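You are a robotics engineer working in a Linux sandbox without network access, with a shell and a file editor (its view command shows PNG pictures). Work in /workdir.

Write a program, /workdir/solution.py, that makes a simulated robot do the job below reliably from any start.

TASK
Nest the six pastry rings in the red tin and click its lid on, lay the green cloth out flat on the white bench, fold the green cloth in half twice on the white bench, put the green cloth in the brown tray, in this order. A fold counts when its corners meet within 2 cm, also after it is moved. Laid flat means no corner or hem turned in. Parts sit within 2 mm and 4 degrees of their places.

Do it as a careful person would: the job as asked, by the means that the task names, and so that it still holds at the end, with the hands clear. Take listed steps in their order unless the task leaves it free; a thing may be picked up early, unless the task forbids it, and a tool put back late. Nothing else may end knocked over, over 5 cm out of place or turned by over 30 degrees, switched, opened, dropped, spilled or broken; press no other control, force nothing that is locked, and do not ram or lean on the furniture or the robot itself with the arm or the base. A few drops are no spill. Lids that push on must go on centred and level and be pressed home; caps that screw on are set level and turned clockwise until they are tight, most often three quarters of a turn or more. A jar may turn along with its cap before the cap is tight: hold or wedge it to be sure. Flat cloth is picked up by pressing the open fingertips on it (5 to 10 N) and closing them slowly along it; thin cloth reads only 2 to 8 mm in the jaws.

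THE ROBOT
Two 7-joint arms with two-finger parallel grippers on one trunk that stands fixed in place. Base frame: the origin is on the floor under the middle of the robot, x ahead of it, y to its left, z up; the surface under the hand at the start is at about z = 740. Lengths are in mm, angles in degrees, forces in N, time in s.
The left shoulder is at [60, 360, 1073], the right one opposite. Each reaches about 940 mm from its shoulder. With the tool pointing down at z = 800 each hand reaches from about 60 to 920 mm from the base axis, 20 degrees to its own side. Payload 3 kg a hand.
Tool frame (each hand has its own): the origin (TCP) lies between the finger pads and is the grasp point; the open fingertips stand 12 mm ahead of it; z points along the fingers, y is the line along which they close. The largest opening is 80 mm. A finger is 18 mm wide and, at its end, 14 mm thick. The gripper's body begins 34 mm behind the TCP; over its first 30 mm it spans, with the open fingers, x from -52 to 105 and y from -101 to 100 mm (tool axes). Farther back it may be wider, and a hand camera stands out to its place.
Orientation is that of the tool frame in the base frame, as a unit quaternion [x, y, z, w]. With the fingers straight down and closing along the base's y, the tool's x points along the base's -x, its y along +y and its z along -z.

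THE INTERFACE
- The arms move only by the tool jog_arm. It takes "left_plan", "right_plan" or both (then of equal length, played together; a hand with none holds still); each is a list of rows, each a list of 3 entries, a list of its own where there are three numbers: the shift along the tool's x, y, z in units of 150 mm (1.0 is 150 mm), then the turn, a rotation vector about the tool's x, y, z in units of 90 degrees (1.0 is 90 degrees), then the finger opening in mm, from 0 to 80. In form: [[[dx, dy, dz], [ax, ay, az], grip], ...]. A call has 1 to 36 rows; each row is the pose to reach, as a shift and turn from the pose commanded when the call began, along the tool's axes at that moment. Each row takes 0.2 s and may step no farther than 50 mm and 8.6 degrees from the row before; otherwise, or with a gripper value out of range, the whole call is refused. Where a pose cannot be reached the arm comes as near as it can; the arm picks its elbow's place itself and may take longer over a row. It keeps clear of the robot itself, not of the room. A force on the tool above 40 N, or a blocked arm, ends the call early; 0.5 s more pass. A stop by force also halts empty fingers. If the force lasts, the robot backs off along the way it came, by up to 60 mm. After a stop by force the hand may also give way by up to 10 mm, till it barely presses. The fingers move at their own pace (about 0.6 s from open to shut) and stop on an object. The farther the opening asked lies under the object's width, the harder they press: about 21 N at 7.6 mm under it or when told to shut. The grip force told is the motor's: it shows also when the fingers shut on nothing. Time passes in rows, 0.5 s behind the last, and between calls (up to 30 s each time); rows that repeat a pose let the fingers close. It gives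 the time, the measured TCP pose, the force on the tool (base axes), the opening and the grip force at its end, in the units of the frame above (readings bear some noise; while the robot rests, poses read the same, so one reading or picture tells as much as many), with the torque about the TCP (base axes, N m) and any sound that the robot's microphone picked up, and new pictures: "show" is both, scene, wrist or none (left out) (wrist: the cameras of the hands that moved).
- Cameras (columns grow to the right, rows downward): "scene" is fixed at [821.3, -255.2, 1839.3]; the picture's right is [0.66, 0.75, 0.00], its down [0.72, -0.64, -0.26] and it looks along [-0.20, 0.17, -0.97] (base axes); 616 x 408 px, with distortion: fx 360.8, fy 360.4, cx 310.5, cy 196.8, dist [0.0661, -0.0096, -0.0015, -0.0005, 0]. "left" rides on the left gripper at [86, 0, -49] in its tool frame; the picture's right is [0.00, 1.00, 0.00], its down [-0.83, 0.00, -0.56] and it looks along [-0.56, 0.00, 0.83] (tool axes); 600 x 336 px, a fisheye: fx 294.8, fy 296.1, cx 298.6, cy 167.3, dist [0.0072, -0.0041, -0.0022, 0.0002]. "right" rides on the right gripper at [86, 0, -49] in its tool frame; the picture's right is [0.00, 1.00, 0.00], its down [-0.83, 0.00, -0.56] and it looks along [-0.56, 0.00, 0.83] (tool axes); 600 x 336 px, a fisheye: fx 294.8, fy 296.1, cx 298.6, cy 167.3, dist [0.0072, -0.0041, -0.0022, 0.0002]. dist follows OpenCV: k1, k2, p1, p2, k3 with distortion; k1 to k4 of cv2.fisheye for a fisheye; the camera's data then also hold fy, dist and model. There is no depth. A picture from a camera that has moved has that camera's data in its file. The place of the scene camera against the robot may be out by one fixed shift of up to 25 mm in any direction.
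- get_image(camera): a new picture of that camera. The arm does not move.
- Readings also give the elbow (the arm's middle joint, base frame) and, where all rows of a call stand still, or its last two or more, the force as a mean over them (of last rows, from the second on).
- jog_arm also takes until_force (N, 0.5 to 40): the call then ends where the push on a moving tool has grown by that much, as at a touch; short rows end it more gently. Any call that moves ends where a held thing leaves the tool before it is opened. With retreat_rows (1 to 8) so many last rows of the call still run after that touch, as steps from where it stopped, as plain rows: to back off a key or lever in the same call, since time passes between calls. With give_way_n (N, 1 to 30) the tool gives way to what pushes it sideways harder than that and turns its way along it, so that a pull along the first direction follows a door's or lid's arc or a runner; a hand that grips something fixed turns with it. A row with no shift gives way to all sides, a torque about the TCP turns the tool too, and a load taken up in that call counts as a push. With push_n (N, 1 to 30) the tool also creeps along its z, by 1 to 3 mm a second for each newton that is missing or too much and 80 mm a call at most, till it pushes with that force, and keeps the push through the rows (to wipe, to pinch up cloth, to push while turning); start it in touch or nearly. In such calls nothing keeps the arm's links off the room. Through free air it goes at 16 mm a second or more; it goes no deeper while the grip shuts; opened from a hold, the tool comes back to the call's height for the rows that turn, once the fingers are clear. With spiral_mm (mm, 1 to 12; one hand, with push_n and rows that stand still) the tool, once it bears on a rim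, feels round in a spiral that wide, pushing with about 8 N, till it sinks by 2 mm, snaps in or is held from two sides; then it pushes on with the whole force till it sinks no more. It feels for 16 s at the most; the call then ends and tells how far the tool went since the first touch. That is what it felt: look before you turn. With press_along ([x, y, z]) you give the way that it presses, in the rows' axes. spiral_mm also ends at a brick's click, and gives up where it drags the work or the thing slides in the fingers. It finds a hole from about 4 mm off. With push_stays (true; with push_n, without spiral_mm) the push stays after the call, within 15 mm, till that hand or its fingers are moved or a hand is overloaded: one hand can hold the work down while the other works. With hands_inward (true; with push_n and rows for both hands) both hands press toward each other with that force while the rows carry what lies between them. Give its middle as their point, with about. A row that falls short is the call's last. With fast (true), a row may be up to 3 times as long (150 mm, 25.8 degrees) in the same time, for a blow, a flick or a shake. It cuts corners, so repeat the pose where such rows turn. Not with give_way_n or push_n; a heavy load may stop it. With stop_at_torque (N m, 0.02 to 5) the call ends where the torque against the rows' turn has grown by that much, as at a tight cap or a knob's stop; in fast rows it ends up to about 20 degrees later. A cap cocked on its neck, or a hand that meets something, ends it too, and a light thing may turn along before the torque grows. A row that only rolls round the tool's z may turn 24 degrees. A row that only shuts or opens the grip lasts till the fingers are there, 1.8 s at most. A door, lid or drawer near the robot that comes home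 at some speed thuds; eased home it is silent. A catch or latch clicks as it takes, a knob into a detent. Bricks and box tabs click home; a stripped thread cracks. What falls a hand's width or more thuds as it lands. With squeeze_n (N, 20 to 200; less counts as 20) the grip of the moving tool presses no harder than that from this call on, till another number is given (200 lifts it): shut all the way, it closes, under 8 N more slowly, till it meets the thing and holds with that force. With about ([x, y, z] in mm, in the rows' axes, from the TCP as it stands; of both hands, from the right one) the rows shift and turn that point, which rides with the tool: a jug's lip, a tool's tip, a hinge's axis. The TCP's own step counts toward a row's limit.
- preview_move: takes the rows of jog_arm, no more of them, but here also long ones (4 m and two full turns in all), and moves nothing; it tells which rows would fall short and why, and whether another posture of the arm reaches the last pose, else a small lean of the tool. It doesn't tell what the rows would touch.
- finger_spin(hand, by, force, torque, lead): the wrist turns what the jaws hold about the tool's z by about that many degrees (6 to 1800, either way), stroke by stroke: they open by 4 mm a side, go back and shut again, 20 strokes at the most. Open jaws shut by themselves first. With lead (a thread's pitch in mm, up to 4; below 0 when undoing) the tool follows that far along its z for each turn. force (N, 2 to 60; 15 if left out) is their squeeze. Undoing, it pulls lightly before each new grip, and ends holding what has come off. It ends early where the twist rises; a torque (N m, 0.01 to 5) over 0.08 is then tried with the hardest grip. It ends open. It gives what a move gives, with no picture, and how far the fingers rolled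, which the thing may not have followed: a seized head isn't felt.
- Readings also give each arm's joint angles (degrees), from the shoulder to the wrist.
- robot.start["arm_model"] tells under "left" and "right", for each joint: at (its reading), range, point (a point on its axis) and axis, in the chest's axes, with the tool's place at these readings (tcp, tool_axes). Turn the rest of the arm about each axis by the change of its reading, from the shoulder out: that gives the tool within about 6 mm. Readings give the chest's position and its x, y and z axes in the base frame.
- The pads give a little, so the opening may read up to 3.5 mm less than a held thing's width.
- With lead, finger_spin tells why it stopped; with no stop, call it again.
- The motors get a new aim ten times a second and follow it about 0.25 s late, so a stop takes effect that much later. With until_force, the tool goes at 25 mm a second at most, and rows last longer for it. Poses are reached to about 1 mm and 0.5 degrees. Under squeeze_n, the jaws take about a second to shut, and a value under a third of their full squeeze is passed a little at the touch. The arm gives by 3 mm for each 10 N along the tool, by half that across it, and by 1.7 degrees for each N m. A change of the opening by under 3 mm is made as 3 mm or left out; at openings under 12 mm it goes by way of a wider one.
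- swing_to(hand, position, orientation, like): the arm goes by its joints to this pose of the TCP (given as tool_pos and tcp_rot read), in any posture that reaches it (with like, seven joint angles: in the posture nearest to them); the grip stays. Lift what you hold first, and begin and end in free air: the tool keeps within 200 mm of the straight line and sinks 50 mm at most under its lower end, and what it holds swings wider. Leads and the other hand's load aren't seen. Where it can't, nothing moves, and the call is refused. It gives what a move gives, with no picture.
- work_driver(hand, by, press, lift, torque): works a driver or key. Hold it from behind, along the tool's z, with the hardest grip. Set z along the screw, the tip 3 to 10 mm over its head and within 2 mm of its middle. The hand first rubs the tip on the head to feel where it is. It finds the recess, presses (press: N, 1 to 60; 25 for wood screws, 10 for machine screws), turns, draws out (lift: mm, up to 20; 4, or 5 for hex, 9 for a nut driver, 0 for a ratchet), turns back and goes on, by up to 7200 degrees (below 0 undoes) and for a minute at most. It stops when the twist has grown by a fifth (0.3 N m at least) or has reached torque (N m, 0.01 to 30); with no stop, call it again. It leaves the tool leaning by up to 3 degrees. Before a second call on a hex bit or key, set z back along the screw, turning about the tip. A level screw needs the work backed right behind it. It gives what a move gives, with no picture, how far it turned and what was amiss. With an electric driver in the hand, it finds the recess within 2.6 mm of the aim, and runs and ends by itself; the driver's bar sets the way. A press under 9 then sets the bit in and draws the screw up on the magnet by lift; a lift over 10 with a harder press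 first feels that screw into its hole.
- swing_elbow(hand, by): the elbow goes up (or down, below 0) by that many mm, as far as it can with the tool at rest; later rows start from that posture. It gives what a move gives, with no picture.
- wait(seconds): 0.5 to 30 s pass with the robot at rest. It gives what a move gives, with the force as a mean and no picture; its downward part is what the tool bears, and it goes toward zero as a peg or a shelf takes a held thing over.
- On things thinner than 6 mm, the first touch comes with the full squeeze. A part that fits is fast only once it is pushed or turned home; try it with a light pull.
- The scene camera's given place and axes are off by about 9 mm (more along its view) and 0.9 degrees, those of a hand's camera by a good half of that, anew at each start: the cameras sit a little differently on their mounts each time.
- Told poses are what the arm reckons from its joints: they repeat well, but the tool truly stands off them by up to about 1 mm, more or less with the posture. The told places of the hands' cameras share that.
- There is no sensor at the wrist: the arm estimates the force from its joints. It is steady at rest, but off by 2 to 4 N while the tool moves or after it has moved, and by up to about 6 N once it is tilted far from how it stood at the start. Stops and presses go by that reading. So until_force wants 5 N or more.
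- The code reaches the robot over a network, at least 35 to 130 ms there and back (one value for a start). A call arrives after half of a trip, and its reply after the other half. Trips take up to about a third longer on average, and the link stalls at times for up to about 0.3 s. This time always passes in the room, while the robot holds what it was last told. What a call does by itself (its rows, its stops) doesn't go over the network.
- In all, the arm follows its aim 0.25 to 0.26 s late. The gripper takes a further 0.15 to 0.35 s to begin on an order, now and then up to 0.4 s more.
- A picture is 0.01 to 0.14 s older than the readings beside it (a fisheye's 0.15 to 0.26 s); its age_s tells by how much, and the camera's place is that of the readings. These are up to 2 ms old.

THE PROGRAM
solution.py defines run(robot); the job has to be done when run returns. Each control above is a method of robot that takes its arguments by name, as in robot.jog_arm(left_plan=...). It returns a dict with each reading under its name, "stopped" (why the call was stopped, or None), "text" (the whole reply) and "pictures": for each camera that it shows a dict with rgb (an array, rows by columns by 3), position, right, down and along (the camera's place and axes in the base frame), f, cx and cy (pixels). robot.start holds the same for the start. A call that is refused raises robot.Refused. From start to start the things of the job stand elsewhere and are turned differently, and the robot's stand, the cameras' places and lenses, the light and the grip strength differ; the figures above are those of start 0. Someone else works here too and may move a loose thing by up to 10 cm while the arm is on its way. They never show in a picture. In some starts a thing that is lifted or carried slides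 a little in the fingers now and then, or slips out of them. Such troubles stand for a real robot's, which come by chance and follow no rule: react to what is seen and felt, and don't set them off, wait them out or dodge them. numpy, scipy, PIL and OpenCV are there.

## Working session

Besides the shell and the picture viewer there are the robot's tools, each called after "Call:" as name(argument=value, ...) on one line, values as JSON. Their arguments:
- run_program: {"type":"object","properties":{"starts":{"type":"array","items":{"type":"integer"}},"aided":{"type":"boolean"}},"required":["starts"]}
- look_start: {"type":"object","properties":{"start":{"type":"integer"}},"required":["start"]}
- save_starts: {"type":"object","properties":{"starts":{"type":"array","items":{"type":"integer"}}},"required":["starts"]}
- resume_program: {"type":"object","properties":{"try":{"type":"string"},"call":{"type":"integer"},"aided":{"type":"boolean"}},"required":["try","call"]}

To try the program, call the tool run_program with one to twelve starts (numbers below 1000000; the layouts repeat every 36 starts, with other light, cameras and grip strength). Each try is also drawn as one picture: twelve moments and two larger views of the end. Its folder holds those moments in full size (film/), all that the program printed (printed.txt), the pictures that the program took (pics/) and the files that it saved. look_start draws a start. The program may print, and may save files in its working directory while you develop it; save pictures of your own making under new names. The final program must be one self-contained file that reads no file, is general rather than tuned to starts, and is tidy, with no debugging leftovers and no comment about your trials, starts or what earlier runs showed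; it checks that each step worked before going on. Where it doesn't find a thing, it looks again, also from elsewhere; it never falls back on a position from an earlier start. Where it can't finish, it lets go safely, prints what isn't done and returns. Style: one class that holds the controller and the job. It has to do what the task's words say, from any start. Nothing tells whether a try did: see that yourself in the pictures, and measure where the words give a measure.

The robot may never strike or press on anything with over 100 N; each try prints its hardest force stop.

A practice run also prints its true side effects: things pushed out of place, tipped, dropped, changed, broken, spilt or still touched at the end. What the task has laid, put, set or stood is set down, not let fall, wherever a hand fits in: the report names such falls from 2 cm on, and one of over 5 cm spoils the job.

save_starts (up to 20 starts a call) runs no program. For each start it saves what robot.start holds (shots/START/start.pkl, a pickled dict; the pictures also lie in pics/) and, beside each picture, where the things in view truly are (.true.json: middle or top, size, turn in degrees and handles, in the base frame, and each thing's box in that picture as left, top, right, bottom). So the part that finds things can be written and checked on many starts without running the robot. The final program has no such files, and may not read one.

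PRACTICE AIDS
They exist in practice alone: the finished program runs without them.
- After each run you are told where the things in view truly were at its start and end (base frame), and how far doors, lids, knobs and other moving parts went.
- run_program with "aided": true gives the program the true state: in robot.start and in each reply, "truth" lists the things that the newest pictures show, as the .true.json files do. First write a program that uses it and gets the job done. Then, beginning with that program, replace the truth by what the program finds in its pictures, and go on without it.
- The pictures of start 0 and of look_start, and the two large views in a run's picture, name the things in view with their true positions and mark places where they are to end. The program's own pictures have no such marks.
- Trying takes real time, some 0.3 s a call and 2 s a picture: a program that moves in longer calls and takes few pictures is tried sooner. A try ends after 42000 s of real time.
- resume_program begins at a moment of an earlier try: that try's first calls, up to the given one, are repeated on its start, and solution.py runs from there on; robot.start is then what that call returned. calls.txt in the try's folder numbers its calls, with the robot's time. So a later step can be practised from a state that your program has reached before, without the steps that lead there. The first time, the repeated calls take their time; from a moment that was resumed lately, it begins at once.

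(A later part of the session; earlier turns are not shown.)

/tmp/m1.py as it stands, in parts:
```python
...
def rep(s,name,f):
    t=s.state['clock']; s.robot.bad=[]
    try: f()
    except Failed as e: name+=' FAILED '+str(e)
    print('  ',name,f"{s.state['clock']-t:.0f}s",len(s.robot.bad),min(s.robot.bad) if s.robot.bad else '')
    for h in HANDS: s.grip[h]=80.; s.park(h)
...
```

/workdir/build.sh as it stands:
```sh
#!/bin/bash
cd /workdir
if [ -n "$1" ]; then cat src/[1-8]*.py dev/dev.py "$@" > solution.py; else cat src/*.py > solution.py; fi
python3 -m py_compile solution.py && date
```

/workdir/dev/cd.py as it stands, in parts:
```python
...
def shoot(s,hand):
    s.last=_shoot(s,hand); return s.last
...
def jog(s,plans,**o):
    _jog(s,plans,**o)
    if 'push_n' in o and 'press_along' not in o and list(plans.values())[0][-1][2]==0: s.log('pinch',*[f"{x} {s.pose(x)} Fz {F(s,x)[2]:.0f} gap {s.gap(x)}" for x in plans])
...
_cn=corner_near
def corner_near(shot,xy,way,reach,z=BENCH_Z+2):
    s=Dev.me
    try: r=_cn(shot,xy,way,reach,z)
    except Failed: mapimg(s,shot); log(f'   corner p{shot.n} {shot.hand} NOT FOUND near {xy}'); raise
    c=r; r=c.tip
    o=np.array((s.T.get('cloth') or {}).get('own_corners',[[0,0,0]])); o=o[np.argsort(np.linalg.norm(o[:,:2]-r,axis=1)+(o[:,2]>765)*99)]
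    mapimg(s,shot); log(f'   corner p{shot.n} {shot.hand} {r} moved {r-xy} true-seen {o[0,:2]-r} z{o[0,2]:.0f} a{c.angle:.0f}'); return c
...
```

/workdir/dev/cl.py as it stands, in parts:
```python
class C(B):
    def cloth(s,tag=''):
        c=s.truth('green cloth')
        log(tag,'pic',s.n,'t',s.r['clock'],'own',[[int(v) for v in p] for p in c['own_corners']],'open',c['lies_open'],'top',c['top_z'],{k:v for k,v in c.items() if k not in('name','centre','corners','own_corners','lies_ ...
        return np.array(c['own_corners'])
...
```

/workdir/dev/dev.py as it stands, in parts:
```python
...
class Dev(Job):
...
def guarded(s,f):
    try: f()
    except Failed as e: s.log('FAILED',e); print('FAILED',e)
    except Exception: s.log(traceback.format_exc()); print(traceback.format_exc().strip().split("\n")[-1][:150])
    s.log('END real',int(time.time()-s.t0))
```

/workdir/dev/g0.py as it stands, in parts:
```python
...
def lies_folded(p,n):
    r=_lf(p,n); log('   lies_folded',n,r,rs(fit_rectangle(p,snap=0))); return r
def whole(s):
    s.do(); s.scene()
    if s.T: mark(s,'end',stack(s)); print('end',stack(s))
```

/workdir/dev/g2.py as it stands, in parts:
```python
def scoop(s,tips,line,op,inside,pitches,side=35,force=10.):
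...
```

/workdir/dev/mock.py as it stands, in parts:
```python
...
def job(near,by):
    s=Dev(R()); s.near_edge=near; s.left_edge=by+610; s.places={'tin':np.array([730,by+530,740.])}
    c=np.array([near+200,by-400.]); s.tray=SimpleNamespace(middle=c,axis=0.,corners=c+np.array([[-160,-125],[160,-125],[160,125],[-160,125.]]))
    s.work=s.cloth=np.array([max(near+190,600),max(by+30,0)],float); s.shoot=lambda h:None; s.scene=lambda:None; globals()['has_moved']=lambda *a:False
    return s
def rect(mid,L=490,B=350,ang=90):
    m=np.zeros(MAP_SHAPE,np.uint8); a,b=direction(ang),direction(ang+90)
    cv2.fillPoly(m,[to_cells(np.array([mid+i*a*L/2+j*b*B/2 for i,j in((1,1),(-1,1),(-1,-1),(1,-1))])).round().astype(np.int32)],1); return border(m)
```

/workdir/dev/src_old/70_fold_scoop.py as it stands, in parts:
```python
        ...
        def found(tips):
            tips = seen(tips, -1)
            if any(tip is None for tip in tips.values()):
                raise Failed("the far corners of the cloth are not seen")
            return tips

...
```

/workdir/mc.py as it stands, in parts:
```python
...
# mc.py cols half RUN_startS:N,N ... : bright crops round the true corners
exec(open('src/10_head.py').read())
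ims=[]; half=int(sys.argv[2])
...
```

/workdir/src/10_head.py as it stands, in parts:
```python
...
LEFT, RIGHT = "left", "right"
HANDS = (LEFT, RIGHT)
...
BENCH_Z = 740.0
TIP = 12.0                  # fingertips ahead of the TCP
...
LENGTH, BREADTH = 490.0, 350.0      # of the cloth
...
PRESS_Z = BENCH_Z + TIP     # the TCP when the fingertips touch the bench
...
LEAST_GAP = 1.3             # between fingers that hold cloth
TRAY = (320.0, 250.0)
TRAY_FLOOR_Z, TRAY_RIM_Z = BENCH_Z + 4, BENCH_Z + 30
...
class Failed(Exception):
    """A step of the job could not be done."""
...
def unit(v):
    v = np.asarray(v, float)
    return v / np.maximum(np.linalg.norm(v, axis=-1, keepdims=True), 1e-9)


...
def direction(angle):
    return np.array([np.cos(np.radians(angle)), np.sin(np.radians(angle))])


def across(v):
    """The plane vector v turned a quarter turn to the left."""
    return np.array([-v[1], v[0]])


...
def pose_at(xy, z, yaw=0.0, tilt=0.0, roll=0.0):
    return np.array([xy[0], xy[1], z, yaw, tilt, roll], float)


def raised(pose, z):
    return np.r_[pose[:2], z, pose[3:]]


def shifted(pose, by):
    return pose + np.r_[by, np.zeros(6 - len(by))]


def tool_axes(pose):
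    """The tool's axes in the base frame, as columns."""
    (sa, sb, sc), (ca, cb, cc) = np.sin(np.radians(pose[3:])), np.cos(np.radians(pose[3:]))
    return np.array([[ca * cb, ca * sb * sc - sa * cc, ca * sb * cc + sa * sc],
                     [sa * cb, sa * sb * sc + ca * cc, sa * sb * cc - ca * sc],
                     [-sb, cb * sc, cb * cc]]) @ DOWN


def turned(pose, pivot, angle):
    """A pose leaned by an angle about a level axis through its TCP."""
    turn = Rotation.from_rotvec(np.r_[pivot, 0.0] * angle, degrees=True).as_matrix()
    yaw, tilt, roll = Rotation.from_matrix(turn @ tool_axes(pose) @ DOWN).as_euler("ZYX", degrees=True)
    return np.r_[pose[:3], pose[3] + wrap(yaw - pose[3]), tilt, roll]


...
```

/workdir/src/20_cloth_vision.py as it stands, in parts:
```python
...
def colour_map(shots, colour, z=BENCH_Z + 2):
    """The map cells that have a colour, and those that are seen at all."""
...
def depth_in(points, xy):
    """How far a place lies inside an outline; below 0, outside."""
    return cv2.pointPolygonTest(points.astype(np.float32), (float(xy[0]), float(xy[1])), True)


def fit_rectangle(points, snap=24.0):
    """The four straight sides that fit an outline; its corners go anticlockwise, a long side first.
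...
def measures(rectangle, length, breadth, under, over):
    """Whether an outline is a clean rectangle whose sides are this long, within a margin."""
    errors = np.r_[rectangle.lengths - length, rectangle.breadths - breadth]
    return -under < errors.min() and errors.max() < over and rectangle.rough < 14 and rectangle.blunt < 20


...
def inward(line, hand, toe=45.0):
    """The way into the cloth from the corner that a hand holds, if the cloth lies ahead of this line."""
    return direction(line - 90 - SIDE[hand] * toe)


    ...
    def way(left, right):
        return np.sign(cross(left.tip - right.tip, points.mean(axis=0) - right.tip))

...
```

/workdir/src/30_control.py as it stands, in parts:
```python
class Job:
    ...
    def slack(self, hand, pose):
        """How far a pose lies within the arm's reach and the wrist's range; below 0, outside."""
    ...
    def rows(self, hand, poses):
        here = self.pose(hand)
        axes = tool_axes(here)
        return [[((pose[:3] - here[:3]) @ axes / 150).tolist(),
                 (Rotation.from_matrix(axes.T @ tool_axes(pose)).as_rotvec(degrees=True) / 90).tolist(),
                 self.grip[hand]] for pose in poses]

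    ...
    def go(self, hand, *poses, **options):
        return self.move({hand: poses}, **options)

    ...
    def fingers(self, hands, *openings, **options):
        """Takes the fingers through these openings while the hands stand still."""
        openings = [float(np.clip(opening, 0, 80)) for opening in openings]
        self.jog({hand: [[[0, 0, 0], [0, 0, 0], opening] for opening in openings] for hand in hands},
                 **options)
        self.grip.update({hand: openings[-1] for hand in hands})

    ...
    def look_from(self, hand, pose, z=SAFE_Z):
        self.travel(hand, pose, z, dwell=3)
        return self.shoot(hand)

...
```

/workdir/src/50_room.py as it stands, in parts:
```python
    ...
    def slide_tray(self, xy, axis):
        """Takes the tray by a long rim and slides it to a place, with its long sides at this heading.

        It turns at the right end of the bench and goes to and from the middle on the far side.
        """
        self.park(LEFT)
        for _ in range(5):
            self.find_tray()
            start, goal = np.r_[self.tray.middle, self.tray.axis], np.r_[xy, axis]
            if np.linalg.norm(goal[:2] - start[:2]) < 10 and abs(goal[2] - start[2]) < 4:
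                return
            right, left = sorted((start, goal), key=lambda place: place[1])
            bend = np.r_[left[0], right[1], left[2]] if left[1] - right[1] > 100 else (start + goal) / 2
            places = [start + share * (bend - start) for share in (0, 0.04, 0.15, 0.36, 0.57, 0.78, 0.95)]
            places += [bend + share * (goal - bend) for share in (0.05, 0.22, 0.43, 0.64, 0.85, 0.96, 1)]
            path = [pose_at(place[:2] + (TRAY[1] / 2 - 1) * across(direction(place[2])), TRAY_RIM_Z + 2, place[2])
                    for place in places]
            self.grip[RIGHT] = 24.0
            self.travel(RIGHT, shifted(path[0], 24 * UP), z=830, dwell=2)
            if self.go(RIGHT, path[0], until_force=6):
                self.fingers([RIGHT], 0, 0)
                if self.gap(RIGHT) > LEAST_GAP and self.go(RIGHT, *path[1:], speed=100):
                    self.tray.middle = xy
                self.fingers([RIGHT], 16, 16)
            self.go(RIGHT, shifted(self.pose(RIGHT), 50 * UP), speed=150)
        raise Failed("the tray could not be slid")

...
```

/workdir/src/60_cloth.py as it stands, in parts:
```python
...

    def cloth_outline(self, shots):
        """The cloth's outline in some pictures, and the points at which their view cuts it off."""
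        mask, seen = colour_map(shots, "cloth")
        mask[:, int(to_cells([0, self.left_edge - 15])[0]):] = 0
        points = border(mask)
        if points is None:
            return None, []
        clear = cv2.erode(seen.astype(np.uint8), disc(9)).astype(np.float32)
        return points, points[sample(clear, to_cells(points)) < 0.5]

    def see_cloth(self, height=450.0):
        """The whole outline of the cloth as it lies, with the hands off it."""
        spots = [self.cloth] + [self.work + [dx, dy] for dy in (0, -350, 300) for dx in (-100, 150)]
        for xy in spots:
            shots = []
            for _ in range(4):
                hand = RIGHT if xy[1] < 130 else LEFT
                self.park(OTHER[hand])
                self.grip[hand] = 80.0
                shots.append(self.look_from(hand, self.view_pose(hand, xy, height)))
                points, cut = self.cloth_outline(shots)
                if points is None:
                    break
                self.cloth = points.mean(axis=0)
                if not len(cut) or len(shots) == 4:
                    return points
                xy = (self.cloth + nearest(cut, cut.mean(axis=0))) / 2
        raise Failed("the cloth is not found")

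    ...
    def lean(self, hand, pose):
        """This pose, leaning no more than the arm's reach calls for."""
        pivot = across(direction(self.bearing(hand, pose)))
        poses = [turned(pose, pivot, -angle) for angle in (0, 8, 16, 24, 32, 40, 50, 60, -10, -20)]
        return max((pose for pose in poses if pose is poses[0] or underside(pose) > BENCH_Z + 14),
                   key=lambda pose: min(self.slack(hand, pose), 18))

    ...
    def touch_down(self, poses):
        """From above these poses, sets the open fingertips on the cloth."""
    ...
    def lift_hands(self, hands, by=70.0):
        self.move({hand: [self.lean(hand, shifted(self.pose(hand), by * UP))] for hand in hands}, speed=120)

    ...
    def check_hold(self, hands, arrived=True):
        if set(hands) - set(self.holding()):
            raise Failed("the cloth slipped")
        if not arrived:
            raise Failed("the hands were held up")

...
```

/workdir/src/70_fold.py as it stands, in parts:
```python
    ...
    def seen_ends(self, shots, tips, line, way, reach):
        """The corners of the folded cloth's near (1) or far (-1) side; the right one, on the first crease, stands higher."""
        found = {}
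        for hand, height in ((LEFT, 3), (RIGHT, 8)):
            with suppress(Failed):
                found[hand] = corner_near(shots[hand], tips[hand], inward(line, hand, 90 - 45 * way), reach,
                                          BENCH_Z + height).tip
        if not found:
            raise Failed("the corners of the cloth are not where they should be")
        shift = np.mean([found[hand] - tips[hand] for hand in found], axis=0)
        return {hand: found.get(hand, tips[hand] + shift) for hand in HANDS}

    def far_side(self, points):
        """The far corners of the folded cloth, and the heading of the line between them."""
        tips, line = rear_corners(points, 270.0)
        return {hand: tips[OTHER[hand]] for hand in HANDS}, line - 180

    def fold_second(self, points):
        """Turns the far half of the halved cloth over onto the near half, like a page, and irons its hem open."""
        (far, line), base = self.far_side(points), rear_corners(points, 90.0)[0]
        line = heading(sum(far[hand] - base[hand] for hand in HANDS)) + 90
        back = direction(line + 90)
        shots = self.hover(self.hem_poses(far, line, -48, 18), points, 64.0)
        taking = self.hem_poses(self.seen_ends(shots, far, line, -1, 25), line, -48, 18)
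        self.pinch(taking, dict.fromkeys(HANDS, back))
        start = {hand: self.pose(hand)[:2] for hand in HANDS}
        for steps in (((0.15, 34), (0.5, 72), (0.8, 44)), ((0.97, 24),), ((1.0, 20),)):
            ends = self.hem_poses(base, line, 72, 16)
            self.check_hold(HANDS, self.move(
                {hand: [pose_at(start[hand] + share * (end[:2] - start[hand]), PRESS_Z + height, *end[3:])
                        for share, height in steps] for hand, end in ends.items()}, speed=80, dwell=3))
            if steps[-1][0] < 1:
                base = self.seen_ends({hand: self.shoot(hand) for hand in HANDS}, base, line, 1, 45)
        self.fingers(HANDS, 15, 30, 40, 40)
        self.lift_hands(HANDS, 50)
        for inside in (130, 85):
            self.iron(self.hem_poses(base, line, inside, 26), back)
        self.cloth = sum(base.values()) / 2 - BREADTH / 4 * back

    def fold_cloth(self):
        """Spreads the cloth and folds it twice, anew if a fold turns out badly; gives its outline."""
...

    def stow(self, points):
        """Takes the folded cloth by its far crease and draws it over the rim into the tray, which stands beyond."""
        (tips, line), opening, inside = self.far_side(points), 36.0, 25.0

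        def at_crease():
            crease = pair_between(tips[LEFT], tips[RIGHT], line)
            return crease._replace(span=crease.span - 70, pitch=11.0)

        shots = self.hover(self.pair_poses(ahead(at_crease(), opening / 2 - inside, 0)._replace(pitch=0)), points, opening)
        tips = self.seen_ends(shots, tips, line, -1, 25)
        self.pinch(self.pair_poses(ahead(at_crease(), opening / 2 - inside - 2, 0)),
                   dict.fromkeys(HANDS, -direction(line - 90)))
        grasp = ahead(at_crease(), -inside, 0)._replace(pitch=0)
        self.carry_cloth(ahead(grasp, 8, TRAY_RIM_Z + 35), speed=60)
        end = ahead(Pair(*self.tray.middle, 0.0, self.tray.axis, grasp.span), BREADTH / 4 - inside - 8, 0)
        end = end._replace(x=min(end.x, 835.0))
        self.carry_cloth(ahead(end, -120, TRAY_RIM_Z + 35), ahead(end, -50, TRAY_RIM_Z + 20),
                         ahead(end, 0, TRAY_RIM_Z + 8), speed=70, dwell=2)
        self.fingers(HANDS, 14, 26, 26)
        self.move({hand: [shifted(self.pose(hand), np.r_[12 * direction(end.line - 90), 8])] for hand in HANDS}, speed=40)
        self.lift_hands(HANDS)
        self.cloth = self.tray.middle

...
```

View /workdir/view/a.png

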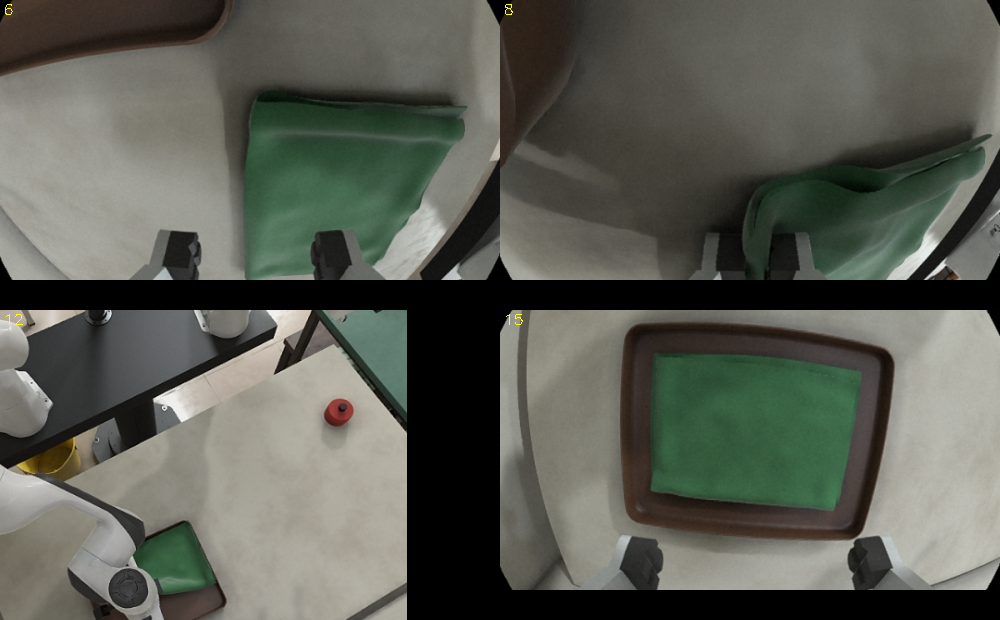

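```bash
cd /workdir && cp -r src dev/src_099 && python3 - <<'E'
import re
p='src/70_fold.py'; s=open(p).read()
i=s.index("    def stow(self, points):")
s=s[:i]+'''    def scoop(self, tip, line):
        """With the right hand, pins the folded cloth near its closed corner and pushes the far crease up against the pin."""
        back, opening, pitches = direction(line + 90), 46.0, (4.0, 15.0)

        def pin(pose, gap):
            return pose[:3] + tool_axes(pose) @ [0, max(gap, 4) / 2, TIP]

        def over(tip):
            return pose_at(tip + (SCOOP_PIN[0] - opening / 2) * back + SCOOP_PIN[1] * direction(line), PRESS_Z, line)

        self.grip[RIGHT] = opening
        shot = self.look_from(RIGHT, self.lean(RIGHT, raised(over(tip), 840)))
        tip = corner_near(shot, tip, inward(line, RIGHT, 135), 30, BENCH_Z + 8).tip
        self.touch_down({RIGHT: turned(over(tip), direction(line), pitches[0])})
        here, plan = self.pose(RIGHT), []
        gaps = [opening] * 3 + [*np.linspace(opening, 0, 13), 0.0, 0.0]
        for gap, before in zip(gaps, [opening] + gaps):
            pose = turned(here, direction(line), np.interp(gap, [6, opening], pitches[::-1]) - pitches[0])
            plan.append(self.rows(RIGHT, [shifted(pose, pin(here, opening) - pin(pose, before))])[0][:2] + [float(gap)])
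        self.jog({RIGHT: plan}, push_n=10)
        self.grip[RIGHT] = 0.0
        self.check_hold([RIGHT], not self.state["stopped"])

    def draw_in(self, points):
        """Takes the folded cloth at its closed corner, where all layers hang together, and draws it over the tray's rim."""
        tips, line = self.far_side(points)
        self.scoop(tips[RIGHT], line)
        start = self.pose(RIGHT)[:2]
        end = self.tray.middle + closed_corner(self.tray.axis, 10)
        for steps in (((0.03, 70), (0.4, 70)), ((0.7, 66), (0.9, 40), (1.0, 15))):
            path = [self.lean(RIGHT, pose_at(start + share * (end - start), PRESS_Z + height, self.tray.axis))
                    for share, height in steps]
            self.check_hold([RIGHT], self.go(RIGHT, *path, speed=70))
        self.cloth = self.tray.middle

    def free_right_hand(self):
        self.fingers([RIGHT], 14, 26, 26)
        self.go(RIGHT, shifted(self.pose(RIGHT), np.r_[10 * direction(self.tray.axis - 90), 8]), speed=40)
        self.lift_hands([RIGHT])

    def stow(self, points):
        """Sets the tray corner to corner with the folded cloth and draws that into it."""
        for _ in range(5):
            middle, line = fit_rectangle(points).middle, self.far_side(points)[1]
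            if max(depth_in(self.tray.corners, xy) for xy in points) < 0:
                self.slide_tray(middle + 3.4 * closed_corner(line), line)
                points = self.see_cloth()
            with suppress(Failed):
                self.draw_in(points)
            self.free_right_hand()
            points = self.see_cloth(330, TRAY_FLOOR_Z + 5)
            if min(depth_in(self.tray.corners, xy) for xy in points) > 12 and lies_folded(points, 2):
                return
            if not measures(fit_rectangle(points, snap=0), LENGTH / 2, BREADTH / 2, 40, 40):
                break
        raise Failed("the cloth does not come to lie neatly in the tray")

    def cloth_to_tray(self):
        """Folds the cloth and puts it in the tray; begins again if it comes undone on the way."""
        for _ in range(2):
            with suppress(Failed):
                return self.stow(self.fold_cloth())
            self.slide_tray(*self.tray_home)
        return self.stow(self.fold_cloth())
'''
s=s.replace('''        for hand, height in ((LEFT, 3), (RIGHT, 8)):
            with suppress(Failed):
                found[hand] = corner_near(shots[hand], tips[hand], inward(line, hand, 90 - 45 * way), reach,
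                                          BENCH_Z + height).tip''','''        for hand, shot in shots.items():
            with suppress(Failed):
                found[hand] = corner_near(shot, tips[hand], inward(line, hand, 90 - 45 * way), reach,
                                          BENCH_Z + (3 if hand == LEFT else 8)).tip''')
s=s.replace("base = self.seen_ends({hand: self.shoot(hand) for hand in HANDS}, base, line, 1, 45)","base = self.seen_ends({LEFT: self.shoot(LEFT)}, base, line, 1, 45)")
open(p,'w').write(s)
p='src/10_head.py'; s=open(p).read()
s=s.replace("TRAY = (320.0, 250.0)","SCOOP_PIN = (28.0, 30.0)    # where the folded cloth is pinned, from its far side and from its right side\nTRAY = (320.0, 250.0)")
open(p,'w').write(s)
p='src/20_cloth_vision.py'; s=open(p).read()
s=s.replace('''def corner_near(''','''def closed_corner(line, beyond=0.0):
    """From the middle of the twice folded cloth, which lies along this line, to where it is held, or a little beyond."""
    offset = (BREADTH / 4 - SCOOP_PIN[0] + 5) * direction(line - 90) - (LENGTH / 4 - SCOOP_PIN[1]) * direction(line)
    return offset + beyond * unit(offset)


def corner_near(''')
open(p,'w').write(s)
p='src/60_cloth.py'; s=open(p).read()
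s=s.replace('def cloth_outline(self, shots):','def cloth_outline(self, shots, z=BENCH_Z + 2):').replace('mask, seen = colour_map(shots, "cloth")\n','mask, seen = colour_map(shots, "cloth", z)\n')
s=s.replace('def see_cloth(self, height=450.0):','def see_cloth(self, height=450.0, z=BENCH_Z + 2):').replace('points, cut = self.cloth_outline(shots)','points, cut = self.cloth_outline(shots, z)')
open(p,'w').write(s)
p='src/50_room.py'; s=open(p).read()
s=s.replace("bend = np.r_[left[0], right[1], left[2]] if left[1] - right[1] > 100 else (start + goal) / 2","bend = np.r_[left[0], right[1], left[2]] if left[1] - right[1] > 40 else (start + goal) / 2")
s=s.replace("It turns at the right end of the bench and goes to and from the middle on the far side.","It turns at the right end of the bench, clear of the cloth.")
open(p,'w').write(s)
E
cat > dev/g5.py <<'E'
def run(robot):
    s=Dev(robot); s.limit=1500; guarded(s,lambda:whole(s))
E
cat > /tmp/t.py <<'E'
import numpy as np,sys
sys.path.insert(0,'/workdir'); import solution as S
p=S.pose_at([0,0],0,85); print(S.tool_axes(p)[:,1], S.direction(175))
E
./build.sh dev/cd.py dev/g0.py dev/g5.py; python3 /tmp/t.py; cat dev/dev.py; cat /tmp/m1.py | head -50; cat sl.py
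```

```text
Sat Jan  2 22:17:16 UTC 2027
[-1.   0.1  0. ] [-1.   0.1]


import pickle, time, traceback
np.set_printoptions(precision=1, suppress=True, linewidth=220)
def log(*a):
    with open('log.txt','a') as f: print(*a,file=f)
def tname(n): return n.replace(' pastry ring','').replace('red tin lid','lid').replace('red tin','tin').replace('green cloth','cloth')
class Dev(Job):
    n=0
    def __init__(s,robot):
        super().__init__(robot); s.T={}; s.see(robot.start); s.t0=time.time()
    def see(s,r):
        for t in r.get('truth') or []: s.T[tname(t['name'])]=t
    def log(s,*a): log(f"[{s.state['clock']:.0f}s p{s.n}]",*a)
    def jog(s,plans,**o):
        super().jog(plans,**o)
        for l in s.state['text'].split('\n'):
            if not l.startswith(('left_','right_','chest','clock','left joints allow','right joints allow','stops so far')) and 'as much as was asked' not in l: s.log('  !',l[:200])
    def shoot(s,hand):
        real=s.robot.get_image; box={}
        class P:
            def get_image(_,camera):
                box['r']=real(camera=camera); return box['r']
        rob=s.robot; s.robot=P()
        try: shot=super().shoot(hand)
        finally: s.robot=rob
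        s.n+=1; s.see(box['r']); shot.n=s.n
        pickle.dump((box['r']['pictures'][hand],box['r'].get('truth'),dict(hand=hand,pose=shot.pose,gap=s.gap(hand),tint=s.tint[hand],mount=s.mount[hand])),open(f'p{s.n:03d}_{hand}.pkl','wb'))
        return shot
    def scene(s):
        r=s.robot.get_image(camera='scene'); s.n+=1; s.see(r)
        pickle.dump((r['pictures']['scene'],r.get('truth'),{}),open(f'p{s.n:03d}_scene.pkl','wb'))
def traced(name,show=lambda s,a,r:''):
    f=getattr(Job,name)
    def g(s,*a,**k):
        try: r=f(s,*a,**k)
        except Failed as e:
            s.log(name,'FAILED',e); raise
        s.log(name,*[x for x in a if isinstance(x,str)],show(s,a,r)); return r
    setattr(Dev,name,g)
def guarded(s,f):
    try: f()
    except Failed as e: s.log('FAILED',e); print('FAILED',e)
    except Exception: s.log(traceback.format_exc()); print(traceback.format_exc().strip().split("\n")[-1][:150])
    s.log('END real',int(time.time()-s.t0))
exec(open('/workdir/dev/mock.py').read())
corner_near=lambda shot,xy,way,reach,z=0: SimpleNamespace(tip=np.array(xy,float))
def rep(s,name,f):
    t=s.state['clock']; s.robot.bad=[]
    try: f()
    except Failed as e: name+=' FAILED '+str(e)
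    print('  ',name,f"{s.state['clock']-t:.0f}s",len(s.robot.bad),min(s.robot.bad) if s.robot.bad else '')
    for h in HANDS: s.grip[h]=80.; s.park(h)
for near,by in ((220,-110),(270,40),(370,-10),(470,-10)):
    print(near,by); s=job(near,by); pts=rect(s.work)
    for e in open_edges(pts):
        for over in ((False,) if e.short else (False,True)):
            if s.can_take(e): rep(s,f"edge {e.middle.round()} line {e.line:.0f} way {e.way} over {over}",lambda:s.lay_by_edge(e,pts,over))
            else: print('   cannot',e.middle.round(),[round(s.slack(h,s.corner_pose(h,e.corners[h]))) for h in HANDS])
    for a,b in ((1,1),(1,-1),(-1,1),(-1,-1)):
        c=SimpleNamespace(tip=s.work+[175*a,245*b],way=unit([a,b]),size=30); s.cloth=s.work; rep(s,f'iron {a} {b}',lambda:s.open_corner(c))
    print('   can_fold',s.can_fold(pts),lies_flat(pts)); rep(s,'fold1',lambda:s.fold_first(pts))
    x=max(near+168,590)+18; p=rect(np.array([x,80]),352,232,0); rep(s,f'fold2 {lies_folded(p,1)}',lambda:s.fold_second(p))
    p=rect(np.array([x-176+85,80]),232,170,90); s.tray=SimpleNamespace(middle=np.array([x-6+147,65]),axis=90.); rep(s,f'stow {lies_folded(p,2)}',lambda:s.stow(p))
import sys,re,glob
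# sl.py RUN [from to] : compact spread log
for d in sorted(glob.glob(f'runs/{sys.argv[1]}*')):
    t0,t1=(int(sys.argv[2]),int(sys.argv[3])) if len(sys.argv)>2 else (0,9999)
    print('==',d); L=open(d+'/log.txt').read().split('\n'); out=[]; t=0; last=''
    for i,l in enumerate(L):
        m=re.match(r'\[(\d+)s p(\d+)\] (.*)',l)
        if not m: continue
        t=int(m[1]); b=m[3]
        if not t0<=t<=t1: continue
        if b.startswith('cloth_outline area'): last=f"p{m[2]} a{b.split()[2]}"
        elif b.startswith('choose_edge'): out.append(f"\n{t} {last} "+('none' if 'none' in b else re.sub(r'\.\d','',b[12:]).replace('  ',' ')))
        elif b.startswith('pinch'): out.append('g'+'/'.join(re.findall(r'gap ([\d.]+)',b)))
        elif b.startswith('stretch') and 'FAILED' not in b: out.append('S'+b.split()[1])
        elif b.startswith('trail') and 'FAILED' not in b: out.append('t'+b.split()[1][0])
        elif 'FAILED' in b: out.append('<'+b.replace('FAILED ','')[:50]+'>')
        elif b.startswith('MARK'): out.append('\n'+b[:150])
        elif b.startswith('  !'): out.append('!'+re.sub(r'.*?(\d+ N|out of reach|heard.{0,12}|fell short|blocked|left the).*',r'\1',b)[:40])
    print(' '.join(out))
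```

```bash
cd /workdir && ./build.sh dev/cd.py && cat > /tmp/m2.py <<'E'
exec(open('/tmp/m1.py').read().split("for near,by")[0])
for near,by in ((220,-110),(470,-10)):
  for line in (82,90,98):
    s=job(near,by); x=max(near+168,590)+18
    p=rect(np.array([x-176+85,80]),240,175,line); s.tray=SimpleNamespace(middle=np.array([x-91,80])+3.4*closed_corner(line),axis=float(line)); print(near,s.tray.middle); rep(s,'draw',lambda:(s.draw_in(p),s.free_right_hand()))
    for a in (0,):
        home=np.array([near+200.,by-400]); 
        for mid,ax in ((home,0),(np.array([s.tray.middle[0],home[1]]),line),(s.tray.middle,line)):
            print('    tray slack',round(s.slack(RIGHT,pose_at(mid+124*across(direction(ax)),772,ax))),end='')
        print()
E
python3 /tmp/m2.py; ./build.sh dev/cd.py dev/g0.py dev/g5.py
```

```text
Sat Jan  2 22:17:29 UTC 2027
220 [ 690.4 -262. ]
   draw 24s 0 
    tray slack 43    tray slack 191    tray slack 197
220 [ 736.3 -234.5]
   draw 24s 0 
    tray slack 43    tray slack 174    tray slack 225
220 [ 777.9 -200.9]
   draw 24s 0 
    tray slack 43    tray slack 157    tray slack 180
470 [ 738.4 -262. ]
   draw 24s 0 
    tray slack 177    tray slack 213    tray slack 224
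470 [ 784.3 -234.5]
   draw 24s 0 
    tray slack 177    tray slack 189    tray slack 179
470 [ 825.9 -200.9]
   draw 24s 0 
    tray slack 177    tray slack 146    tray slack 134
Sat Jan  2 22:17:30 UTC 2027
```

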